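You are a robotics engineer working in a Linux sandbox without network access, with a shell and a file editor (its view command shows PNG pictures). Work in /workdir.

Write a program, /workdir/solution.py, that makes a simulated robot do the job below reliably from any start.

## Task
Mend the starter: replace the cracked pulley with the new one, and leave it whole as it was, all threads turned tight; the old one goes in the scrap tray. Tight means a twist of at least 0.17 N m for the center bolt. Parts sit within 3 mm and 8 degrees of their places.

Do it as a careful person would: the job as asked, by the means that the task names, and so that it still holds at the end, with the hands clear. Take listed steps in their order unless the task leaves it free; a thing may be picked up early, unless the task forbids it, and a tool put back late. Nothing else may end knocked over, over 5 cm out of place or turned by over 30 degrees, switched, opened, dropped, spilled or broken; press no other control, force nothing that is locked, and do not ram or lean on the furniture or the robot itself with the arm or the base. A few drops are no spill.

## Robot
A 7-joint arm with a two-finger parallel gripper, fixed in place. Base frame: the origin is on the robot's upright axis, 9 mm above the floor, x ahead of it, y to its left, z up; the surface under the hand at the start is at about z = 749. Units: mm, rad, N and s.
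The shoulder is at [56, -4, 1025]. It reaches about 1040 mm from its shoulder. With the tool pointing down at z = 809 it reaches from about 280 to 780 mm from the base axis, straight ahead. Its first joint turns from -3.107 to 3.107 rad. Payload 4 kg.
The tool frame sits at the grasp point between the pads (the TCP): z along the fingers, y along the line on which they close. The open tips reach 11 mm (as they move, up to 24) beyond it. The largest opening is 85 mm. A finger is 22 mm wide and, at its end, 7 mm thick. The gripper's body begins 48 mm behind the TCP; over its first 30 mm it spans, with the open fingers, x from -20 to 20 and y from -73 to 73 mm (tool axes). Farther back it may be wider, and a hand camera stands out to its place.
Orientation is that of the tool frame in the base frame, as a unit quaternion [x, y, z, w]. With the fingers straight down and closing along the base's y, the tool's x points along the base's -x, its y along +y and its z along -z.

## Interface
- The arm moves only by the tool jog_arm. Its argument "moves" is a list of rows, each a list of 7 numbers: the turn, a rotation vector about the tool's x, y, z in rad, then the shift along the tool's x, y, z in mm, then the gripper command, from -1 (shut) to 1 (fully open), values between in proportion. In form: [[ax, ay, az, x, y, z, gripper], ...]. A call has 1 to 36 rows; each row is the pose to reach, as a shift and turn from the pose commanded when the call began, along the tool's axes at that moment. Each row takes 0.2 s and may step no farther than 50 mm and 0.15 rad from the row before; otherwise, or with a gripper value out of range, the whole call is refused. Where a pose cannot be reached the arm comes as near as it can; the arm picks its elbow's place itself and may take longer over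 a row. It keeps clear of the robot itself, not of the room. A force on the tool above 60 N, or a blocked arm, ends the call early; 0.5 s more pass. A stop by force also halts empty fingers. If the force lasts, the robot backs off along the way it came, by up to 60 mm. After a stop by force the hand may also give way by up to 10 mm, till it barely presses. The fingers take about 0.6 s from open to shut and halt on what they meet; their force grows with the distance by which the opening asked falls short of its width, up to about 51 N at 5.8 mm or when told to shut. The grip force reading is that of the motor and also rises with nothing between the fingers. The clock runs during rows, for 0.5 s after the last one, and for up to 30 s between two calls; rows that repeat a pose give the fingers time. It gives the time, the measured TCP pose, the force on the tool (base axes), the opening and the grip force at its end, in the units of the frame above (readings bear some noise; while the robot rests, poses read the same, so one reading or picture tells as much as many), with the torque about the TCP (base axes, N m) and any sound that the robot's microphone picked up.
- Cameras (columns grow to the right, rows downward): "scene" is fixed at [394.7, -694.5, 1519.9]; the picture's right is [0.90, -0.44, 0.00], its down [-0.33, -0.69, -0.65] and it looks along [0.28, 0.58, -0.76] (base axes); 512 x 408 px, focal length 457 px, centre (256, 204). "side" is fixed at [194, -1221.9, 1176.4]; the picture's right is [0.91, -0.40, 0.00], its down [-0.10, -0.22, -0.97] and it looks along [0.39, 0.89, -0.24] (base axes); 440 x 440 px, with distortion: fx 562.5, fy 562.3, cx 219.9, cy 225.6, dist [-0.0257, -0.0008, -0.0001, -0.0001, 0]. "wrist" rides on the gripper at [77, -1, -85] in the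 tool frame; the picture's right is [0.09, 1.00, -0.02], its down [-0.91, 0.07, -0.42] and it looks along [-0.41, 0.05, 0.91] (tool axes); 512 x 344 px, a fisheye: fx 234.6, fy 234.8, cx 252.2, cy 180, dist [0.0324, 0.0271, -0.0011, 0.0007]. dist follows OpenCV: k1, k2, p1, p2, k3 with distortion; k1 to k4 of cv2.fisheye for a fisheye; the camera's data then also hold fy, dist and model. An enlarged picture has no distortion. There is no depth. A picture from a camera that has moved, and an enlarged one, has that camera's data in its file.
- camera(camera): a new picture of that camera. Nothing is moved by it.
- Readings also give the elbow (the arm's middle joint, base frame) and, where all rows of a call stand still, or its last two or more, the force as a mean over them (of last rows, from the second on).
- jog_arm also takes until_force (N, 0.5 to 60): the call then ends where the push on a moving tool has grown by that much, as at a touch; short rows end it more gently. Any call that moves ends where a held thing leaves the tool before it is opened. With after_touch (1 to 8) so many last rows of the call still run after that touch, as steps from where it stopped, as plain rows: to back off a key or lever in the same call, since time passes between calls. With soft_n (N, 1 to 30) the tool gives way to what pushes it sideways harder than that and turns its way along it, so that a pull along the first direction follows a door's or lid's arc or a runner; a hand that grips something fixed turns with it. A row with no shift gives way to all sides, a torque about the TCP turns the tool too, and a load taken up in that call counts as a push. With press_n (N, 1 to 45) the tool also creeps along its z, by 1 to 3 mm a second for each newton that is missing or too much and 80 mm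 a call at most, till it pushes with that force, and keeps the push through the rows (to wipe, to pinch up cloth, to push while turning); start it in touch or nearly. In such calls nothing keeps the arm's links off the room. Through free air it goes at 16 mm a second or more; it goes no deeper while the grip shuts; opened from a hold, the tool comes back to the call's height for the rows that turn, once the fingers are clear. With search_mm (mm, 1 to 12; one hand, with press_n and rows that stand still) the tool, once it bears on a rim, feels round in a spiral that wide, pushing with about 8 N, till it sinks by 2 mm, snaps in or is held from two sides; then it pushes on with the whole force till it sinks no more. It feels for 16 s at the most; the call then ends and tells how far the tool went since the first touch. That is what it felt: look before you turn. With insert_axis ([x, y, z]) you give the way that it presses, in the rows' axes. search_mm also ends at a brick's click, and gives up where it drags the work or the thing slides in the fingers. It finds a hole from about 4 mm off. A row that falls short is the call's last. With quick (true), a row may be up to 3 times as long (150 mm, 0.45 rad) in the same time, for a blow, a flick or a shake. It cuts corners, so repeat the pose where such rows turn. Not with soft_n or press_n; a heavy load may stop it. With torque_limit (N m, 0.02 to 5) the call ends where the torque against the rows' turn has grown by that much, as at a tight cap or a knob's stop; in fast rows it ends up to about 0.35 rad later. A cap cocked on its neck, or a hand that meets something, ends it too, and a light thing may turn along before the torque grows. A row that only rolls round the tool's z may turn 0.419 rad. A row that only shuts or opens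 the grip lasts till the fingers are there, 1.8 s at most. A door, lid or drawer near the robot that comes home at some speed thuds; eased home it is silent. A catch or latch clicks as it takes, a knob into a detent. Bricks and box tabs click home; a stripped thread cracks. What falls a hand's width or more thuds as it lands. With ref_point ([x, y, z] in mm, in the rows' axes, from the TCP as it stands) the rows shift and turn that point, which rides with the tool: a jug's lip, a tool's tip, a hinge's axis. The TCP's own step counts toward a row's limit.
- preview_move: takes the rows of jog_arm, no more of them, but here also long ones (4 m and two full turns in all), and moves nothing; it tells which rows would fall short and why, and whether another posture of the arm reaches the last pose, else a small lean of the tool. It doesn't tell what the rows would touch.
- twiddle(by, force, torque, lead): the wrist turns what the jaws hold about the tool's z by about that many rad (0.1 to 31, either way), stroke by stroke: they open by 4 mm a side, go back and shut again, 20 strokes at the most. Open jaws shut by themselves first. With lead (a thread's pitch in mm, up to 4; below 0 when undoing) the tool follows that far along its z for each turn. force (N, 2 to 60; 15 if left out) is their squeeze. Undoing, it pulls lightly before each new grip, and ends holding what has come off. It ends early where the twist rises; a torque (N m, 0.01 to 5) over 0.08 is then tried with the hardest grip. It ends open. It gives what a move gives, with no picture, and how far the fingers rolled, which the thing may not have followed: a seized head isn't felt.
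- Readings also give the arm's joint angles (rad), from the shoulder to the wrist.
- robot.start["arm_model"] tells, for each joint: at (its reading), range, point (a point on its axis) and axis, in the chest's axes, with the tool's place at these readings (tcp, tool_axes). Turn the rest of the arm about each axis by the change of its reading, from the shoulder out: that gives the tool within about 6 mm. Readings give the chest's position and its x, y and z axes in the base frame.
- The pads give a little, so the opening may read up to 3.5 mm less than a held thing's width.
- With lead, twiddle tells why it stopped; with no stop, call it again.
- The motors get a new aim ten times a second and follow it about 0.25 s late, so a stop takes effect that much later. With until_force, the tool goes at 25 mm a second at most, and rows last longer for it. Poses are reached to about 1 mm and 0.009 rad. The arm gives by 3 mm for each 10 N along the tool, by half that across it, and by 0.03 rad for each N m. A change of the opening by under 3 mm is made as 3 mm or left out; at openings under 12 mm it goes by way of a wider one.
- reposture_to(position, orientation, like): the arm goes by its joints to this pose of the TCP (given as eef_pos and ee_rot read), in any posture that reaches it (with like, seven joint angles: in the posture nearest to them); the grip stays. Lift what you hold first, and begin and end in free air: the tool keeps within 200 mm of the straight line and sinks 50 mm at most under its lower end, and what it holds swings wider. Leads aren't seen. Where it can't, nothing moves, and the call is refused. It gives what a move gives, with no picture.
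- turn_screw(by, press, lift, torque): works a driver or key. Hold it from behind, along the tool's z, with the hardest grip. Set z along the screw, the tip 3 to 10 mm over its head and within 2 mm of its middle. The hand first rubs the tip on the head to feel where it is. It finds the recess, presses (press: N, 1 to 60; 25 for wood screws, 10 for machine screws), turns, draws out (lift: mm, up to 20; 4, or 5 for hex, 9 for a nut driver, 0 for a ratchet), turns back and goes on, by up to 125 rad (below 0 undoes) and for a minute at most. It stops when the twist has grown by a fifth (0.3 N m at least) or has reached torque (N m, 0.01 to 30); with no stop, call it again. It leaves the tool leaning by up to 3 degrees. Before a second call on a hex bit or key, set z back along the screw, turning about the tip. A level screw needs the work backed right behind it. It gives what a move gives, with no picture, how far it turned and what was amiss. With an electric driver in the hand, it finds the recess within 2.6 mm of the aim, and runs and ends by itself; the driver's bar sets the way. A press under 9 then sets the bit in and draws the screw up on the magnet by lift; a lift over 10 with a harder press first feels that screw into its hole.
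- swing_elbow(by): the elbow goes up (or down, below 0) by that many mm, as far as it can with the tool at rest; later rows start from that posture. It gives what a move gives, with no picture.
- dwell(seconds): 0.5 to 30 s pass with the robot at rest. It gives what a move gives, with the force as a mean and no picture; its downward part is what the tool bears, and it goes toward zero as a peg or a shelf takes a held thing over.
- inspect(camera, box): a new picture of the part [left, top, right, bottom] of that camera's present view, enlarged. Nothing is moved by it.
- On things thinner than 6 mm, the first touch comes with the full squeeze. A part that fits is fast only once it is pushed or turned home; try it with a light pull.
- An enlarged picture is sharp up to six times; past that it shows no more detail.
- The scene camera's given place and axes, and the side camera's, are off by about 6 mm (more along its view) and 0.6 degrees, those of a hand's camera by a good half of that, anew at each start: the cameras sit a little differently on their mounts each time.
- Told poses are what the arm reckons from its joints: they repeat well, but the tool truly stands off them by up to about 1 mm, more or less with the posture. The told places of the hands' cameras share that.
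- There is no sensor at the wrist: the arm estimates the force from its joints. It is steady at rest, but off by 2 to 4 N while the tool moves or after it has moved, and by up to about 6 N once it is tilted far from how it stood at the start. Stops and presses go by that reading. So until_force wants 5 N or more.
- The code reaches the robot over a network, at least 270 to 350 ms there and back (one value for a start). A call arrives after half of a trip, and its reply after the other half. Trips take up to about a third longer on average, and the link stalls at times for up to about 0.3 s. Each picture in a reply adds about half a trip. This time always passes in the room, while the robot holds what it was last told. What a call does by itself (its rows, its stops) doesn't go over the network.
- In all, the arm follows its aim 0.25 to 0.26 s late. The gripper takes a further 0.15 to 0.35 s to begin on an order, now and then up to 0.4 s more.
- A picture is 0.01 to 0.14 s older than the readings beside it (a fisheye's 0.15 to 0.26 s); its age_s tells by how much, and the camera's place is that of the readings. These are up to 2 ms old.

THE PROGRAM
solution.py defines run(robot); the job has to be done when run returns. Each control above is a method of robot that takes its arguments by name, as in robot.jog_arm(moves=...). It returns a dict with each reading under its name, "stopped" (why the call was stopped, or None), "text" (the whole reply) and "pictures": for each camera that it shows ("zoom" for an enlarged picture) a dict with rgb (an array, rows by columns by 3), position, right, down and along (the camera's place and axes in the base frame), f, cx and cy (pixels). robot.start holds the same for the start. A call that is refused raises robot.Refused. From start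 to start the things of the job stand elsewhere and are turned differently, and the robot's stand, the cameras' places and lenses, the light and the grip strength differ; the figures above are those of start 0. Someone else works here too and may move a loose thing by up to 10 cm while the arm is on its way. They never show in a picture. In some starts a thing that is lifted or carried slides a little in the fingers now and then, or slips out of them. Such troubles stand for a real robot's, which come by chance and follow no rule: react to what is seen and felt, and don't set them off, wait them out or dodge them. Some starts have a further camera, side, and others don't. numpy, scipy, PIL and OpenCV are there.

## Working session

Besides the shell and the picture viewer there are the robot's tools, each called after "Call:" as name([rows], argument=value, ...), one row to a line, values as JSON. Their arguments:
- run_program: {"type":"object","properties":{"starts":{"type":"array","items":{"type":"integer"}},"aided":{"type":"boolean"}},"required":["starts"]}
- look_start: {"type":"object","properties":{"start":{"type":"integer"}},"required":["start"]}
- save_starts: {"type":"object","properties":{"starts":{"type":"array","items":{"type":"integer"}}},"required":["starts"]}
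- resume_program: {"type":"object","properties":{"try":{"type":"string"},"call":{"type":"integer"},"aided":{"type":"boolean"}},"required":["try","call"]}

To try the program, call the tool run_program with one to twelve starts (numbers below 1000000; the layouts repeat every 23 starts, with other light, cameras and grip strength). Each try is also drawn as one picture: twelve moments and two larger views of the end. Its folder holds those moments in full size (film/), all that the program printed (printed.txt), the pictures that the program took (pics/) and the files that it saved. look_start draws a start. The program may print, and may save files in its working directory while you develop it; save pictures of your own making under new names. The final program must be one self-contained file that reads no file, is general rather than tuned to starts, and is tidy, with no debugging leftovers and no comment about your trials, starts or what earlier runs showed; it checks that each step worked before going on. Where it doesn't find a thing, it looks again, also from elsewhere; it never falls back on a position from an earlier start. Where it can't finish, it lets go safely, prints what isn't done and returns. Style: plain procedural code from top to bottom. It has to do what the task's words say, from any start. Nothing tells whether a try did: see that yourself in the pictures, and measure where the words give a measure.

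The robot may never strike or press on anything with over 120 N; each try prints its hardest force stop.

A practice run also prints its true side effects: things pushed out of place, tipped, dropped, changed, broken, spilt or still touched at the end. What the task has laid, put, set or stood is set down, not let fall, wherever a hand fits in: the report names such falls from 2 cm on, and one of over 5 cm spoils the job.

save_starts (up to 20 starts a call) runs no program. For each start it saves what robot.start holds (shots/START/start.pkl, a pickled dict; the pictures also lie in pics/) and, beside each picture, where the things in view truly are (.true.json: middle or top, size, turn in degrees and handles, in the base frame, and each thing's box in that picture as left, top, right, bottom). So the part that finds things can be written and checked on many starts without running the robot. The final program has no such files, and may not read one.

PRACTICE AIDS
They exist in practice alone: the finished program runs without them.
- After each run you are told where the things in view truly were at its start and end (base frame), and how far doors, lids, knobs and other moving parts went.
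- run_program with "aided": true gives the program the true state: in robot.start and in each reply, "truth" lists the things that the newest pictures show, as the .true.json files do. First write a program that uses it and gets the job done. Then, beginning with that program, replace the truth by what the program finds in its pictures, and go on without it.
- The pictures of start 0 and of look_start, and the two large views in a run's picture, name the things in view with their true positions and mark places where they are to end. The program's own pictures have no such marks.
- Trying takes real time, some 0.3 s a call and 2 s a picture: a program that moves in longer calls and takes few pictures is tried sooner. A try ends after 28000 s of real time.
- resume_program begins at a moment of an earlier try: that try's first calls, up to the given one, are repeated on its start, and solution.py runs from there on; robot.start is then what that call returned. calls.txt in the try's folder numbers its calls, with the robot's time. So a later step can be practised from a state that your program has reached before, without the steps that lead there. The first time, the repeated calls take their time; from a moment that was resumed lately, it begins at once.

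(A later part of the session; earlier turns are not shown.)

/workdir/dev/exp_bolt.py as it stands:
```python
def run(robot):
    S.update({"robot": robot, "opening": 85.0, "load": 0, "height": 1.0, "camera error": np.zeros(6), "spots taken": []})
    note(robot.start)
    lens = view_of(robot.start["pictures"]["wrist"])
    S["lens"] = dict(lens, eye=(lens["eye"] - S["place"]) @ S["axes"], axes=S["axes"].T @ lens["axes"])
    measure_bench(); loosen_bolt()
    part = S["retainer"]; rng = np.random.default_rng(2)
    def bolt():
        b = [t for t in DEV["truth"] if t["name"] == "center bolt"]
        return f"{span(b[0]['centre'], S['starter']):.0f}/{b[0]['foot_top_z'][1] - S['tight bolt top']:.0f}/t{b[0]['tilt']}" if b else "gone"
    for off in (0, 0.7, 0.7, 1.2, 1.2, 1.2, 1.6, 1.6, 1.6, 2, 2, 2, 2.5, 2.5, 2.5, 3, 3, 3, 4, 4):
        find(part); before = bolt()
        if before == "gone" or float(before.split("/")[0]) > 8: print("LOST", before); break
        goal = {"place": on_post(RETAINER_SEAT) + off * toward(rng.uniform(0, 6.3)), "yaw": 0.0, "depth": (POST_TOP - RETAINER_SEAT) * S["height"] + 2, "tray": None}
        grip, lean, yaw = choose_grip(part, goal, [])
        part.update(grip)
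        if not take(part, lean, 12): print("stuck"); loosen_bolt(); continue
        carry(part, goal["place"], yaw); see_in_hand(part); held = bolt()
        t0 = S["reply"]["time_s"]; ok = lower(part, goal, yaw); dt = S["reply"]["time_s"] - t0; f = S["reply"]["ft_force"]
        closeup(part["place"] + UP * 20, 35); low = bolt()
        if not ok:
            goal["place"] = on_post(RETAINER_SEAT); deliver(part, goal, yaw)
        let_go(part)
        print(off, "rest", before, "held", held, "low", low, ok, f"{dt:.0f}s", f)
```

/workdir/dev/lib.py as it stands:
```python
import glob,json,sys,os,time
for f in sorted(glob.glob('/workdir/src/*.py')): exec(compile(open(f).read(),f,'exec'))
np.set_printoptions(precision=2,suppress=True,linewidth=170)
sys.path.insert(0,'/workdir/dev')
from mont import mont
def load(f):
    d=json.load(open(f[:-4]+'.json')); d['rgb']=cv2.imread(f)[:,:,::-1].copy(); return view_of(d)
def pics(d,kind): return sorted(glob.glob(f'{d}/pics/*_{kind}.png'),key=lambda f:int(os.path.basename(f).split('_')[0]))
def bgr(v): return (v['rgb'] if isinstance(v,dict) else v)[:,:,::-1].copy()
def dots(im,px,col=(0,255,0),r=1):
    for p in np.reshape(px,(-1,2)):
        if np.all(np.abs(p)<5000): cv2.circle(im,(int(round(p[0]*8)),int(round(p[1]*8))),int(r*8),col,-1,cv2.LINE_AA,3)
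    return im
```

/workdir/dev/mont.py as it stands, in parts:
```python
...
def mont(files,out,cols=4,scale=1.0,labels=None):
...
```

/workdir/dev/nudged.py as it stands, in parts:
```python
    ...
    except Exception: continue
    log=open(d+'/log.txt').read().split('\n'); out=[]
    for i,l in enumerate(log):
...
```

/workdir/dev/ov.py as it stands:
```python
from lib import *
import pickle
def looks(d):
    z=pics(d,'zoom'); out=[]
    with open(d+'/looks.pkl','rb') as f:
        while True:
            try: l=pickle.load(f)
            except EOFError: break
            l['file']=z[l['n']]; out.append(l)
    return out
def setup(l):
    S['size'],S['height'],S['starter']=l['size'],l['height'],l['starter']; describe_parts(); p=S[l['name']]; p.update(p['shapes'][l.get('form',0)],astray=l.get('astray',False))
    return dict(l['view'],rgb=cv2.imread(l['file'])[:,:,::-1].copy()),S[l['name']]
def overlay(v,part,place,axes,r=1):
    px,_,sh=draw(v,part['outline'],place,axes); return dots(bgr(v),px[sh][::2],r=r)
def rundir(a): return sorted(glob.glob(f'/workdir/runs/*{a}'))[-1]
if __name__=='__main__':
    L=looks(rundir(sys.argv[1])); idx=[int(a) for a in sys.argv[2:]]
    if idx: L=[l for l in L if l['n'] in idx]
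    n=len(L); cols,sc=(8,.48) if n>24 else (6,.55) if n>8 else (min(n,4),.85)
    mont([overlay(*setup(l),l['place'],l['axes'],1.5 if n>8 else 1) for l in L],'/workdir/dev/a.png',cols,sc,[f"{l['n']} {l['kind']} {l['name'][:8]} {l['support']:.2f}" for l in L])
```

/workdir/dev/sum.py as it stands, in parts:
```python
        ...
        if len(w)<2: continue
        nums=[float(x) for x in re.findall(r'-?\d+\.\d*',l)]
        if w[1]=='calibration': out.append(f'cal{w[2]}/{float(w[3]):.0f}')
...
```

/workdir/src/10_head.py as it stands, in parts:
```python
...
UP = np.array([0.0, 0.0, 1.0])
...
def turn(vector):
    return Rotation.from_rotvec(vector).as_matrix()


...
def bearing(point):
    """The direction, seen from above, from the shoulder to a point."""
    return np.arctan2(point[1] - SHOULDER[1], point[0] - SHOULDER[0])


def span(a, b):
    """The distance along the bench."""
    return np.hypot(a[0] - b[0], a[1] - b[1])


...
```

```bash
cd /workdir/dev; cat > cocked.py <<'E'
from ov import *
import re
n=0; rows=[]
for d in sorted(glob.glob('/workdir/runs/01[4-9]*')+glob.glob('/workdir/runs/02[1-5]*')):
    try: L=looks(d)
    except Exception: continue
    log=open(d+'/log.txt').read().split('\n')
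    for a,b in zip(L,L[1:]):
        if a['kind']=='held' and a['name']=='retainer' and span(a['place'],a['starter'])<6:
            b=[l for l in L if l['n']>a['n']]
            if not b: continue
            T=lambda l,nm:[t for t in l['truth'] if t['name']==nm]
            tb=T(b[0],'center bolt'); 
            if not T(L[3],'center bolt') or not T(a,'center bolt'): continue
            ax=np.array(T(L[3],'center bolt')[0]['centre']); hb=T(a,'center bolt')[0]
            i=[k for k,l in enumerate(log) if f"#{a['n']} held" in l][0]
            low=[l for l in log[i:i+8] if 'lowered' in l]
            dev=np.array(re.findall(r'-?\d+\.\d*',low[0])[1:4],float) if low else np.zeros(3)
            R=turn(-UP*bearing(ax)); n+=1
            rows.append([*(R@dev)[:2],*(R@(a['starter']-ax))[:2],*(R@(a['place']-hb['centre']))[:2]])
            if not tb or tb[0]['tilt']>2: print(d[-12:],tb[0]['tilt'] if tb else None,np.array(rows[-1]),hb['tilt'],[l.split()[-1] for l in log if 'bolt top' in l])
rows=np.array(rows); print(n,'dev(rad,tan) axis-err held-err'); print(rows.mean(0),rows.std(0))
E
python3 cocked.py; grep -m1 -A3 "held retainer" ../runs/032_start115/log.txt | cut -c1-140; python3 - <<'E'
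from ov import *
ims=[];lab=[]
for k,idx in (('032_start115',(7,8,9,10,11)),('032_start146',(25,26))):
    z=pics(rundir(k),'zoom')
    for i in idx: ims.append(cv2.resize(cv2.imread(z[i]),(400,400))); lab.append(f'{k[-3:]} {i}')
ims.append(cv2.resize(cv2.imread('/workdir/runs/029_start1025/pics/322_zoom.png'),(400,400)));lab.append('')
mont(ims,'a.png',4,1,lab)
E
```

```text
017_start113 70 [   0.13   -0.13   -0.15   -0.6    84.88 -201.36] 70 ['81.904', '84.825', '87.415', '71.233']
024_start115 61 [-0.15  0.31  0.23  0.32 -7.46 -1.79] 62 ['78.303', '81.406', '83.891', '84.746', '69.077']
68 dev(rad,tan) axis-err held-err
[ 0.33  0.07 -0.09 -0.17  0.77 -3.08] [ 0.31  0.28  0.57  0.48 10.33 24.23]
370.6 #7 held retainer [ 665.22 -225.31  824.4 ] 0.0 0.2 sup 1.0 err [ 0.22 -0.31  0.4 ]  tilt 0
370.6 shift [-0.48 -0.03  0.06] [ 0.04  0.03 -0.  ]
377.1 lowered [ 0.23  0.8  -0.01] [-0.4, -1.4, -0.6]
385.3 #9 see retainer [ 665.89 -224.34  802.74] 0.0 0.0 sup 0.98 err [-0.11 -0.34 -0.26]  tilt 0
```

View /workdir/dev/a.png

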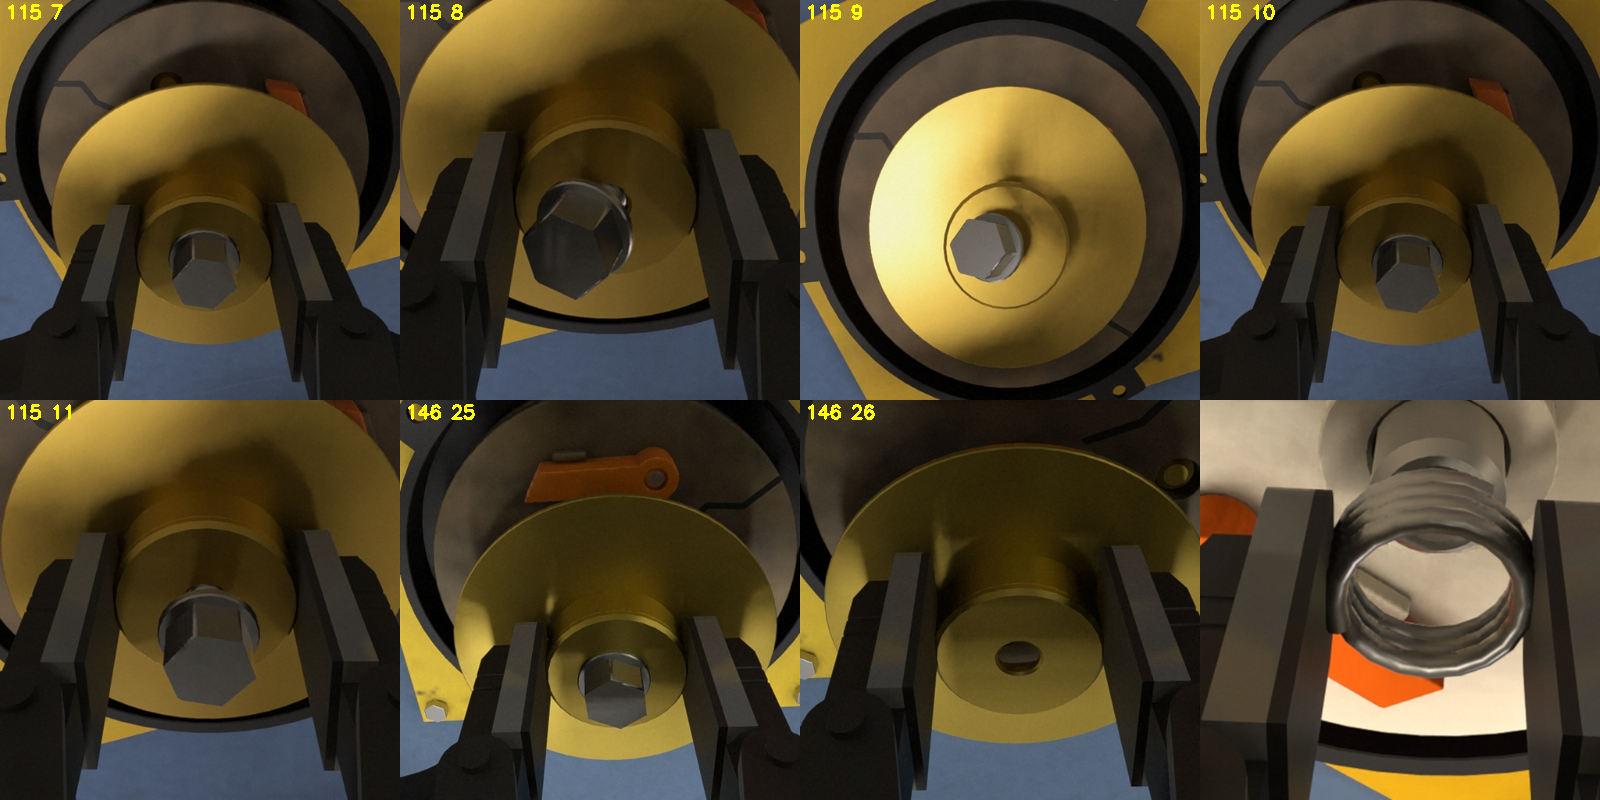

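```bash
cd /workdir && md5sum solution.py dev/final_029.py && wc solution.py && ls runs | tail -30 && ls runs/029_start1029 && ls runs/029_start1029/pics | tail -20
```

```text
aafa065b6c0db0f6740206004a7a6b35  solution.py
aafa065b6c0db0f6740206004a7a6b35  dev/final_029.py
 1363  8489 65920 solution.py
026_start1010
026_start1011
026_start1012
026_start1013
026_start1014
026_start1015
026_start1016
026_start1017
027_start1012
028_start143
028_start146
028_start148
028_start153
029_start1018
029_start1019
029_start1020
029_start1021
029_start1022
029_start1023
029_start1024
029_start1025
029_start1026
029_start1027
029_start1028
029_start1029
030_start1025
031_start1025
032_start1025
032_start115
032_start146
calls.txt
film
film.png
pics
printed.txt
solution.py
327_zoom.json
327_zoom.png
330_zoom.json
330_zoom.png
340_zoom.json
340_zoom.png
348_zoom.json
348_zoom.png
391_zoom.json
391_zoom.png
394_zoom.json
394_zoom.png
404_zoom.json
404_zoom.png
405_zoom.json
405_zoom.png
415_zoom.json
415_zoom.png
417_zoom.json
417_zoom.png
```

```bash
cd /workdir && sed -n 1,520p solution.py
```

```text
"""Replace the cracked pulley of a recoil starter. Units: mm, rad, N, s.

The robot surveys the bench, measures the starter by sight and touch, and undoes the center bolt. It lays the
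retainer (with the bolt in it), the spring, the pawls and the cracked pulley on free spots of the bench, fits
the new pulley, puts the rest back, tightens the bolt and lays the cracked pulley in the scrap tray. Each part
is looked at before it is taken and after it is set down; one that has gone astray is searched for.
"""
import cv2
import numpy as np
from scipy import fft, ndimage
from scipy.optimize import least_squares
from scipy.spatial.transform import Rotation

UP = np.array([0.0, 0.0, 1.0])
SHOULDER = np.array([60.0, 0.0, 1025.0])
SHORTEST_ARM, LONGEST_ARM = 290.0, 726.0  # from the shoulder to the wrist
HAND = 310.0  # from the wrist to the TCP
ANY_YAW = np.arange(16) * np.pi / 8
LEANS = (0, 0.06, -0.06, 0.12, -0.12, 0.2, -0.2, 0.3, 0.4, 0.5, 0.6)
LEAN_BACK, LEAN_FORWARD, LEAN_FAR_FORWARD = 1.0, -0.3, -0.8  # for rolling a part over

# Levels of the usual starter above the bench. The one at hand is measured and they are scaled to it.
PULLEY_SEAT, RETAINER_SEAT, SPRING_SEAT, POST_TOP, RETAINER_TOP, BOLT_TOP = 25.0, 54.3, 55.0, 66.0, 68.6, 78.2
PULLEY_FACE = 15.6  # above its own underside
THREAD_PITCH = 1.25
FULL_TWIST, LEAST_TWIST = 0.3, 0.21  # N m; the center bolt needs 0.17
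PARTS = ("retainer", "spring", "first pawl", "second pawl", "old pulley", "new pulley", "tray")

S = {}  # all that is known so far: the hand's pose and aim, the starter's measures, the bench and each part


def wrap(angle, period=2 * np.pi):
    return (angle + period / 2) % period - period / 2


def turn(vector):
    return Rotation.from_rotvec(vector).as_matrix()


def turn_of(matrix):
    return Rotation.from_matrix(matrix).as_rotvec()


def heading(matrix):
    """The direction, seen from above, in which the x axis points."""
    return np.arctan2(matrix[1, 0], matrix[0, 0])


def bearing(point):
    """The direction, seen from above, from the shoulder to a point."""
    return np.arctan2(point[1] - SHOULDER[1], point[0] - SHOULDER[0])


def span(a, b):
    """The distance along the bench."""
    return np.hypot(a[0] - b[0], a[1] - b[1])


def at(point, z):
    return np.array([point[0], point[1], z], float)


def toward(angle):
    return np.array([np.cos(angle), np.sin(angle), 0.0])


def downward(yaw, lean=0.0):
    """Tool axes with the fingers down and the hand camera toward yaw."""
    return turn(UP * yaw) @ turn([0, -lean, 0]) @ np.diag([1.0, -1.0, -1.0])


# ---------------------------------------------------------------- cameras

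def view_of(picture):
    """A picture with its camera's data in the form that the rest works with."""
    axes = np.array([picture["right"], picture["down"], picture["along"]], float).T
    return {"rgb": np.asarray(picture["rgb"], np.uint8), "eye": np.array(picture["position"], float),
            "axes": turn(turn_of(axes)), "f": np.array([picture["f"], picture.get("fy", picture["f"])]),
            "c": np.array([picture["cx"], picture["cy"]]) - 0.5,
            "dist": picture.get("dist"), "model": picture.get("model")}


def project(view, points):
    local = (np.asarray(points, float) - view["eye"]) @ view["axes"]
    flat, depth = local[..., :2], local[..., 2:]
    if view["model"] == "fisheye":
        radius = np.linalg.norm(flat, axis=-1, keepdims=True) + 1e-9
        angle = np.arctan2(radius, depth)
        flat = flat / radius * angle * np.polyval([*view["dist"][::-1], 1], angle ** 2)
    else:
        flat = flat / np.maximum(depth, 1e-3)
        if view["model"]:
            square = np.minimum((flat ** 2).sum(-1, keepdims=True), 1)
            flat = flat * (1 + view["dist"][0] * square + view["dist"][1] * square ** 2)
    return view["c"] + view["f"] * flat


def sample(image, pixels, border=cv2.BORDER_CONSTANT):
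    return cv2.remap(image, pixels.astype(np.float32), None, cv2.INTER_LINEAR, borderMode=border)


def inside(view, pixels, margin=2):
    height, width = view["rgb"].shape[:2]
    return ((pixels >= margin) & (pixels <= [width - 1 - margin, height - 1 - margin])).all(-1)


def level_grid(centre, half, step):
    """Points of a level square round centre, indexed [along y, along x]."""
    count = int(round(half / step))
    offsets = np.arange(-count, count + 1) * float(step)
    x, y = np.meshgrid(offsets, offsets)
    return np.dstack([x, y, 0 * x]) + centre


# ---------------------------------------------------------------- fitting outlines to pictures
# An outline has one row per point: x, y, z, the level outward normal, and when it shows
# (0 always, 1 on a wall that faces the camera, -1 on one that faces away).

def arc(radius, z, centre=(0, 0), shows=0, hole=False, start=0.0, end=2 * np.pi):
    count = int(np.clip(radius * (end - start) / 0.8, 12, 160))
    angle = start + (np.arange(count) + 0.5) * (end - start) / count
    normal = np.c_[np.cos(angle), np.sin(angle)]
    return np.c_[centre + radius * normal, np.full(count, z), -normal if hole else normal,
                 np.full(count, shows)]


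def edge(first, last, z, shows=0):
    """A straight edge with the material on its left."""
    along = np.subtract(last, first, dtype=float)
    count = int(np.clip(np.hypot(*along) / 0.8, 10, 60))
    share = np.linspace(0.1, 0.9, count)[:, None]
    normal = np.array([along[1], -along[0]]) / np.hypot(*along)
    return np.c_[first + share * along, np.full(count, z), np.tile(normal, (count, 1)),
                 np.full(count, shows)]


def tip_length(opening):
    """How far the finger tips reach beyond the TCP."""
    return np.sqrt(57.2 ** 2 - (opening / 2 - 4.9) ** 2) - 32.8


def behind_hand(view, points):
    """Which points are hidden from the hand camera by the fingers or by what they hold."""
    if "hand" not in view:
        return np.zeros(points.shape[:-1], bool)
    place, axes, opening = view["hand"]
    eye, local = (view["eye"] - place) @ axes, (points - place) @ axes
    hidden = np.zeros(points.shape[:-1], bool)
    for x in (20.0, 11.5, 5.0, 0.0, -5.0, -11.5):
        share = np.clip((eye[0] - x) / np.maximum(eye[0] - local[..., 0], 1e-3), 0, 1)
        passing = eye + share[..., None] * (local - eye)
        above = tip_length(opening) - passing[..., 2]
        aside = np.abs(passing[..., 1]) - opening / 2
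        pad = (np.abs(passing[..., 0]) < 12) & (above > -1) & (aside > -0.4)
        links = (np.abs(passing[..., 0]) < 20.5) & (above > 38) & ((aside > -1) | (above > 50))
        hidden |= (pad | links) & (aside < 9 + 0.6 * above)
    if view.get("load"):
        share = (tip_length(opening) + 10 - eye[2]) / np.maximum(local[..., 2:] - eye[2], 1e-3)
        hidden |= np.linalg.norm((eye + share * (local - eye))[..., :2], axis=-1) < view["load"] + 6
    return hidden


def draw(view, outline, place, axes):
    """Pixels of an outline, their normals in pixels per mm, and which of them show."""
    points = outline[:, :3] @ axes.T + place
    normals = outline[:, 3:5] @ axes[:, :2].T
    pixels = project(view, points)
    along = project(view, points + 0.1 * np.cross(axes[:, 2], normals)) - pixels
    across = np.c_[along[:, 1], -along[:, 0]] / (np.linalg.norm(along, axis=1, keepdims=True) + 1e-9)
    scale = view["f"][0] / np.maximum((points - view["eye"]) @ view["axes"][:, 2], 20)
    facing = ((view["eye"] - points) * normals).sum(1)
    shown = (facing * outline[:, 5] >= 0) & inside(view, pixels, 3) & ~behind_hand(view, points)
    return pixels, across * scale[:, None], shown


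def nearest_edges(view, pixels, normals, reach):
    """For each pixel the offset (mm) along its normal to the likeliest edge, and its contrast."""
    if "smooth" not in view:
        view["smooth"] = cv2.GaussianBlur(view["rgb"].astype(np.float32), (0, 0), 1.0)
    pixel = 1 / np.median(np.linalg.norm(normals, axis=1))
    reach = max(reach, 2 * pixel)
    step = max(0.6 * pixel, 0.06)
    offsets = np.arange(-int(reach / step) - 3, int(reach / step) + 4) * step
    lines = pixels[:, None] + offsets[:, None] * normals[:, None]
    sideways = np.c_[normals[:, 1], -normals[:, 0]][:, None] * 2.5 * step
    profile = np.mean([sample(view["smooth"], lines + k * sideways, cv2.BORDER_REPLICATE)
                       for k in (-1, 0, 1)], axis=0)
    change = profile[:, 2:] - profile[:, :-2]
    grey = change.mean(2, keepdims=True)
    slope = np.sqrt(grey[..., 0] ** 2 + 2 * ((change - grey) ** 2).sum(2))
    before, peak, after = slope[:, :-2], slope[:, 1:-1], slope[:, 2:]
    contrast = peak / (profile[:, 2:-2].mean(2) + 25)
    merit = contrast / (contrast + 0.08) * np.exp(-0.5 * (offsets[2:-2] / reach) ** 2)
    best = np.arange(len(pixels)), np.argmax(merit * (peak >= before) * (peak >= after), axis=1)
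    bend = np.minimum(before[best] - 2 * peak[best] + after[best], -1e-6)
    fine = np.clip(0.5 * (before[best] - after[best]) / bend, -0.5, 0.5)
    return offsets[2:-2][best[1]] + fine * step, contrast[best]


def snap(views, drawing, spread, reaches):
    """The values, near zero within spread, that lay drawing(view, values) on the pictures' edges.

    Also gives the share of the outline's visible points that then lie on an edge, in the worst picture.
    """
    spread = np.array(spread, float)
    values, support = np.zeros(len(spread)), 0.0
    for reach in reaches:
        matches, shown_counts = [], []
        for view in views:
            pixels, normals, shown = drawing(view, values)
            offset, contrast = nearest_edges(view, pixels, normals, reach)
            used = shown & (contrast > 0.02)
            shown_counts.append(max(shown.sum(), 1))
            matches.append((view, used, (pixels + offset[:, None] * normals)[used],
                            (normals / (normals ** 2).sum(1, keepdims=True))[used]))
        source = np.repeat(np.arange(len(views)), [match[1].sum() for match in matches])
        if len(source) < 12:
            return values, 0.0

        def gaps(scaled):
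            return np.concatenate([((drawing(view, scaled * spread)[0][used] - found) * per_pixel).sum(1)
                                   for view, used, found, per_pixel in matches])

        scaled, slack = values / spread, reach / 5
        gap = gaps(scaled)
        slopes = np.array([(gaps(scaled + 1e-3 * unit) - gap) / 1e-3 for unit in np.eye(len(spread))]).T
        change = np.zeros(len(spread))
        for _ in range(8):
            weighted = slopes.T / (slack ** 2 + (gap + slopes @ change) ** 2) / 10
            change = np.linalg.solve(weighted @ slopes + np.eye(len(spread)), -weighted @ gap - scaled)
        values = (scaled + change) * spread
        support = min(np.bincount(source, np.abs(gap + slopes @ change) < 0.45 * reach, len(views)) / shown_counts)
    return values, support


def corrected(view, error):
    """A view of the hand camera, shifted and turned in the tool's axes by error."""
    axes = view["hand"][1]
    return dict(view, eye=view["eye"] + axes @ error[:3], axes=turn(axes @ error[3:]) @ view["axes"])


def edge_directions(view, grid):
    """The edges on a level grid as complex numbers: twice their normal's angle, and up to 1 long."""
    pixels = project(view, grid)
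    stride = np.median(np.linalg.norm(np.diff(pixels, axis=0), axis=2))
    image = cv2.GaussianBlur(view["rgb"].astype(np.float32), (0, 0), max(0.8, 0.4 * stride))
    image = cv2.GaussianBlur(np.log(sample(image, pixels, cv2.BORDER_REPLICATE) + 25), (0, 0), 0.9)
    image += 1.5 * (image - image.mean(2, keepdims=True))
    field = ((np.gradient(image, axis=1) + 1j * np.gradient(image, axis=0)) ** 2).mean(2)
    field = field / (np.abs(field) + 0.025 ** 2) * (inside(view, pixels) & ~behind_hand(view, grid))
    return ndimage.gaussian_filter(field, 0.7).astype(np.complex64)


def candidates(view, part, centre, half, depth, count, tilts=(np.eye(3),)):
    """The part's likeliest scores, places, tilts and yaws, within half of centre and depth of its height."""
    face = part["face"]
    step = max((half + part["radius"]) / 170, part["radius"] / 60, 0.25)
    middle = centre + tilts[0][:, 2] * face[0, 2]
    grid, ray = level_grid(middle, half + 1.2 * part["radius"] + 2, step), view["eye"] - middle
    fineness = 1.5 * step / part["radius"]
    levels = round(depth / ray[2] / fineness)
    scales = 1 + fineness * np.arange(-levels, levels + 1)
    yaws = heading(part["axes"]) + np.arange(0, part["period"] + 1e-6, 1.5 * fineness) - part["period"] / 2
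    turns = [(tilt, yaw) for tilt in tilts for yaw in yaws]
    size = cv2.getOptimalDFTSize(len(grid))
    spectrum = fft.fft2(edge_directions(view, grid), (size, size))
    best, best_turn = np.zeros((2, len(scales), *grid.shape[:2]))
    for number, (tilt, yaw) in enumerate(turns):
        axes = tilt @ turn(UP * yaw)
        points = (face[:, :3] - UP * face[0, 2]) @ axes.T
        pairs = np.array([points, points + 0.1 * np.cross(axes[:, 2], face[:, 3:5] @ axes[:, :2].T)])
        for level, scale in enumerate(scales):
            rays = pairs - ray / scale
            cells, next_cells = (ray - rays * ray[2] / rays[..., 2:]) @ [1, 1j, 0] / step
            pattern = np.zeros((size, size), np.complex64)
            np.add.at(pattern, (np.rint(cells.imag).astype(int), np.rint(cells.real).astype(int)),
                      -np.exp(2j * np.angle(next_cells - cells)))
            score = fft.ifft2(spectrum * fft.fft2(pattern).conj()).real[:len(grid), :len(grid)] / len(face)
            best_turn[level][score > best[level]] = number
            best[level] = np.maximum(best[level], score)
    best[:, np.linalg.norm(grid - middle, axis=2) > half] = 0
    found = []
    while len(found) < count and best.max() > 0.1:
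        level, row, column = cell = np.unravel_index(np.argmax(best), best.shape)
        tilt, yaw = turns[int(best_turn[cell])]
        place = view["eye"] + (grid[row, column] - view["eye"]) / scales[level] - tilt[:, 2] * face[0, 2]
        found.append((best[cell], place, tilt, yaw))
        near = np.linalg.norm(grid - grid[row, column], axis=2) < 0.2 * part["radius"] + 0.05 * half
        best[max(level - 2, 0):level + 3, near] = 0
    return found


def leaning_candidates(view, part, centre, half, depth):
    """The same for a disc that leans on something: its rim is sought first, then its hub and yaw."""
    rim, found = dict(part, face=arc(part["radius"], part["face"][0, 2]), period=0), []
    for quarter in range(4):
        tilts = [turn(toward((quarter + k / (2 * ring + 1)) * np.pi / 2) * np.arccos(1 - 0.055 * ring))
                 for ring in range(7) for k in range(2 * ring + 1)]
        for _, place, tilt, _ in candidates(view, rim, centre, half, depth, 2, tilts):
            found += candidates(view, dict(part, face=part["outline"]), place, 3, 0, 1, [tilt])
    return found


def fit_pose(views, part, place, axes, spread, frame=np.eye(3)):
    """The part's pose that suits the pictures, and its support.

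    It may differ from the given one by about spread: three shifts and three turns in the axes of frame.
    """
    lever = axes @ part.get("grip", UP * part["face"][0, 2])

    def posed(values):
        change = turn(frame @ values[3:])
        return place + lever - change @ lever + frame @ values[:3], change @ axes

    first = max(min(spread[0], part["radius"] / 10), 1.2)
    last = max(part.get("blur", 0.7), 2 * np.linalg.norm(place - views[0]["eye"]) / views[0]["f"][0])
    values, support = snap(views, lambda view, values: draw(view, part["outline"], *posed(values)),
                           spread, np.maximum([first, first, 0.6 * first, 0.3 * first, 0], last))
    return *posed(values), support


def has_colour(view, part, place, axes):
    if part["colour"] not in view:
        add_colours(view)
    points = part["patches"] @ axes.T + place
    pixels = project(view, points)
    shown = inside(view, pixels) & ~behind_hand(view, points)
    return shown.any() and sample(view[part["colour"]], pixels[None])[0][shown].mean() > 0.5


def coil_sightings(view, part, centre, half):
    """Where the picture shows three bright coils side by side, as on a spring that has fallen over."""
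    grid = level_grid(centre + UP * part["face"][0, 2], half + 10, 0.5)
    pixels = project(view, grid)
    light = np.log(cv2.GaussianBlur(view["rgb"].astype(np.float32), (0, 0), 0.5) + 25).mean(2)
    light = cv2.GaussianBlur(sample(light, pixels, cv2.BORDER_REPLICATE), (0, 0), 0.9)
    cells, ribs = np.indices(light.shape).T, 0.0
    for yaw in ANY_YAW[:8]:
        for pitch in part["pitch"] * np.array([0.74, 0.87, 1.0]):
            lines = [sample(light, cells + k * pitch * toward(yaw)[:2], cv2.BORDER_REPLICATE) for k in range(-3, 4)]
            ribs = np.maximum(ribs, np.min([(lines[k + 1] - lines[k]) * (-1) ** k for k in range(6)], axis=0))
    field = ndimage.gaussian_filter(ribs / (ribs + 0.04) * ndimage.gaussian_filter(edge_directions(view, grid), 4), 7)
    cell = np.unravel_index(np.argmax(np.abs(field)), field.shape)
    if abs(field[cell]) < (0.012 if half < 40 else 0.004):
        return []
    ray = (grid[cell] - view["eye"]) / (grid[cell] - view["eye"])[2]
    on_pulley, on_bench = (at(grid[cell] + ray * (z - centre[2]), z)
                           for z in (above_bench(PULLEY_SEAT + PULLEY_FACE), above_bench(0)))
    place = on_pulley if span(on_pulley, S["starter"]) < 76 * S["size"] else on_bench
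    return [(150 * abs(field[cell]), place, turn(UP * np.angle(field[cell]) / 2))]


def sightings(view, part, centre, half, depth):
    """The poses (merit, place, axes) in which the picture shows the part, other than where its twin lies."""
    if part["pitch"]:
        return coil_sightings(view, part, centre, half)
    twins = [S[name]["place"] for name in PARTS if "place" in S[name] and name != part["name"]
             and name.split()[-1] == part["name"].split()[-1]]
    slant = 0.1 if part["astray"] else 1e-4
    spread = [5, 5, depth / 2 + (1 if part["radius"] > 30 else 0.01), slant, slant, 0.1]
    guesses, found = candidates(view, part, centre, half, depth, 3 if half < 40 else 10), []
    if part["astray"] and "hub" in part:
        part = dict(part, outline=np.vstack([part["outline"], part["hub"]]))
        guesses += leaning_candidates(view, part, centre, half, depth)
    for score, place, tilt, yaw in guesses:
        axes = tilt @ turn(UP * yaw)
        if has_colour(view, part, place, axes) and all(span(place, twin) > 8 for twin in twins):
            place, axes, support = fit_pose([view], part, place, axes, spread)
            if support > 0.5 and support + score > 1.25:
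                found.append((support + 2 * score, place, axes))
    return found


# ---------------------------------------------------------------- the bench by its colours

def ramp(value, low, high):
    return np.clip((value - low) / (high - low), 0, 1).astype(np.float32)


def add_colours(view):
    """Gives the view, for each colour that matters, a picture of how much each pixel has of it."""
    hue, purity, light = cv2.split(cv2.cvtColor(view["rgb"].astype(np.float32) / 255, cv2.COLOR_RGB2HSV))
    hue, usual = wrap(hue, 360), np.percentile(light, 60)
    view["yellow"] = ramp(abs(hue - 48), 24, 16) * ramp(purity, 0.3, 0.5) * ramp(light / usual, 0.4, 0.7)
    view["brass"] = np.maximum(ramp(abs(hue - 48), 26, 18) * ramp(purity, 0.4, 0.55), ramp(light, 0.75, 0.9))
    view["orange"] = ramp(abs(hue - 20), 22, 16) * ramp(purity, 0.45, 0.6)
    view["red"] = ramp(abs(hue + 2), 28, 22) * ramp(purity, 0.4, 0.55) * ramp(light / usual, 0.25, 0.45)
    view["white"] = ramp(purity, 0.42, 0.3) * ramp(light, min(usual, 0.4), min(1.4 * usual, 0.65))
    view["dark"] = ramp(light / usual, 0.8, 0.45)
    view["dull"] = ramp(purity, 0.8, 0.6)
    view["not yellow"] = 1 - view["yellow"]
    return view


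def ring_score(views, rings, grid, sizes):
    """How well the rings (colour, radius, height) round each point of grid show their colours."""
    step, scores = grid[0, 1, 0] - grid[0, 0, 0], np.ones((len(sizes), *grid.shape[:2]))
    for colour, radius, height in rings:
        coloured, seen = 0.0, 0.3
        for view in views:
            pixels = project(view, grid + UP * height)
            shown = inside(view, pixels).astype(np.float32)
            coloured, seen = coloured + sample(view[colour], pixels) * shown, seen + shown
        for score, size in zip(scores, sizes):
            kernel = np.linalg.norm(level_grid(np.zeros(3), radius * size + step, step), axis=2)
            kernel = ramp(abs(kernel - radius * size), step, 0)
            score *= cv2.filter2D(coloured, -1, kernel) / cv2.filter2D(seen, -1, kernel)
    return scores.max(0) * (np.linalg.norm(grid[..., :2] - SHOULDER[:2], axis=2) < 860)


def best_places(score, grid, count):
    score, found = score.copy(), []
    for _ in range(count):
        cell = np.unravel_index(np.argmax(score), score.shape)
        found.append((score[cell], grid[cell]))
        score[np.linalg.norm(grid - grid[cell], axis=2) < 90] = 0
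    return found


def spot_starter(views):
    """A score, the point of the bench under the starter and its size: brass in black on yellow."""
    rings = [("brass", 33, 55), ("dark", 66, 30), ("yellow", 90, 3), ("not yellow", 145, 0)]
    found = []
    for z in range(520, 940, 15):
        grid = level_grid(at(SHOULDER, z), 850, 10)[:, 80:]
        found += best_places(ring_score(views, rings, grid, (0.92, 1.04)), grid, 1)
    rough, found = max(found, key=lambda entry: entry[0])[1], []
    for rise in range(-20, 21, 4):
        grid = level_grid(rough + UP * rise, 200, 4)
        for size in (0.86, 0.91, 0.96, 1.01, 1.06, 1.11):
            found.append((*best_places(ring_score(views, rings, grid, [size]), grid, 1)[0], size))
    return max(found, key=lambda entry: entry[0])


def bare_bench(view):
    """Which pixels show the bench top itself: even, and of the hue that it has round the starter."""
    levels = np.log(cv2.GaussianBlur(view["rgb"].astype(np.float32), (0, 0), 1.0) + 8)
    light = levels.mean(2)
    tint = np.dstack([levels[..., 2] - levels[..., 0], 2 * (levels[..., 1] - light), light])
    pixels = project(view, level_grid(S["starter"], 300, 15))
    samples = sample(tint, pixels)[inside(view, pixels)]
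    if len(samples) < 200:
        return np.zeros_like(light)
    alike = np.abs(samples[:, None] - samples[::5]) @ [1, 1, 0.2] < 0.12
    unlike = tint - np.median(samples[alike[:, np.argmax(alike.sum(0))]], axis=0)
    uneven = cv2.morphologyEx(light, cv2.MORPH_GRADIENT, np.ones((3, 3)))
    bare = ((np.hypot(unlike[..., 0], unlike[..., 1]) < 0.17) & (unlike[..., 2] > -0.7)
            & (unlike[..., 2] < 0.45) & (uneven < 0.11))
    labels, _ = ndimage.label(ndimage.binary_opening(bare, iterations=5))
    bare = (labels > 0) & (np.bincount(labels.ravel())[labels] > 500)
    return ndimage.binary_erosion(bare, iterations=1 if "hand" in view else 6).astype(np.float32)


def map_bench():
    """Notes how far each point of the bench is from anything at all, and from anything tall.

    A thing can be no higher than the lowest ray that passes over its foot and meets bare bench.
    """
    grid = level_grid(S["starter"], 700, 5)
    heights, standing = np.zeros(grid.shape[:2]), np.ones(grid.shape[:2], bool)
    masks = [bare_bench(view) for view in S["survey"]]
    for height in range(5, 300, 10):
        for view, mask in zip(S["survey"], masks):
            standing &= sample(mask, project(view, grid + UP * height)) < 0.5
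        heights[standing] = height + 5
    tall = heights > 60 + 12 * np.minimum(ndimage.distance_transform_edt(heights), 3)
    flat_things = [(S["new pulley"]["place"], 83), (S["tray"]["place"], 99), (S["starter"], 138)]
    for place, radius in flat_things:
        tall &= heights > 6 * (radius * S["size"] + 35 - np.linalg.norm(grid[..., :2] - place[:2], axis=2))
    S["grid"], S["to anything"] = grid, 5 * ndimage.distance_transform_edt(heights == 0)
    S["to tall"] = 5 * (ndimage.distance_transform_edt(~tall) - ndimage.distance_transform_edt(tall))


def room_at(points):
    """How far these points are, along the bench, from anything tall."""
    cells = (np.reshape(points, (-1, 3)) - S["grid"][0, 0])[:, 1::-1].T / 5
    return ndimage.map_coordinates(S["to tall"], cells, order=1, mode="nearest")


# ---------------------------------------------------------------- the parts
# A part's origin is the middle of its underside. Its face is the level piece of its outline that a search
# looks for, period the turn after which it looks the same (0 if it is round), and its bumps are further
# points on which a finger could land.

def shape(face, more, patches, period, upright=True, pitch=0, bumps=(), **rest):
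    face = np.vstack(face)
    return dict(face=face, outline=np.vstack([face, *more]), bumps=np.vstack([face, *bumps])[:, :3],
                radius=np.hypot(face[:, 0], face[:, 1]).max(), patches=patches[:, :3],
                period=period, upright=upright, pitch=pitch, **rest)


def grips(points, width, play, yaws, shifts=(0,), plain=True):
    """Ways to hold a part: the finger tips near one of points, round this width, the hand at one of yaws.

    They open wider by play beforehand. Grips that aren't plain only serve to get the part out of a tight spot.
    """
    return [dict(grip=point + shift * toward(yaw), width=width, play=play, grip_yaw=yaw, plain=plain)
            for point in points for yaw in yaws for shift in shifts]


def describe(name, colour, *shapes):
    """Notes a part with a shape for each way that it may lie, the upright one first."""
    part = S.setdefault(name, {"name": name, "axes": np.eye(3), "astray": False})
    part.update(shapes[0], colour=colour, shapes=shapes)


def rectangle(half_x, half_y, z, shows=0):
    corners = np.array([(1, -1), (1, 1), (-1, 1), (-1, -1)]) * [half_x, half_y]
    return [edge(corners[k - 1], corners[k], z, shows) for k in range(4)]


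def pawl_shapes(s, h):
    """A pawl upright, on its back and on its side."""
    corners = np.array([(4.25, -10.5), (4.25, 17.3), (-4.25, 21.6), (-4.25, -10.5)]) * s
    top, foot = (np.vstack([arc(6.15 * s, z, (0, -15 * s), shows, start=2.4, end=7.0)]
                           + [edge(corners[k], corners[k + 1], z, shows) for k in range(3)])
                 for z, shows in ((10.5 * h, -1), (0, 1)))
    eye, mirror = arc(3.2 * s, 10.5 * h, (0, -15 * s), hole=True), [-1, 1, 1, -1, 1, 1]
    patches = edge((0, -10 * s), (0, 18 * s), 9.5 * h)
    sides = [rectangle(5.25 * h, 21.4 * s, z * s, shows) for z, shows in ((9, -1), (1, 1), (6, 0))]
```

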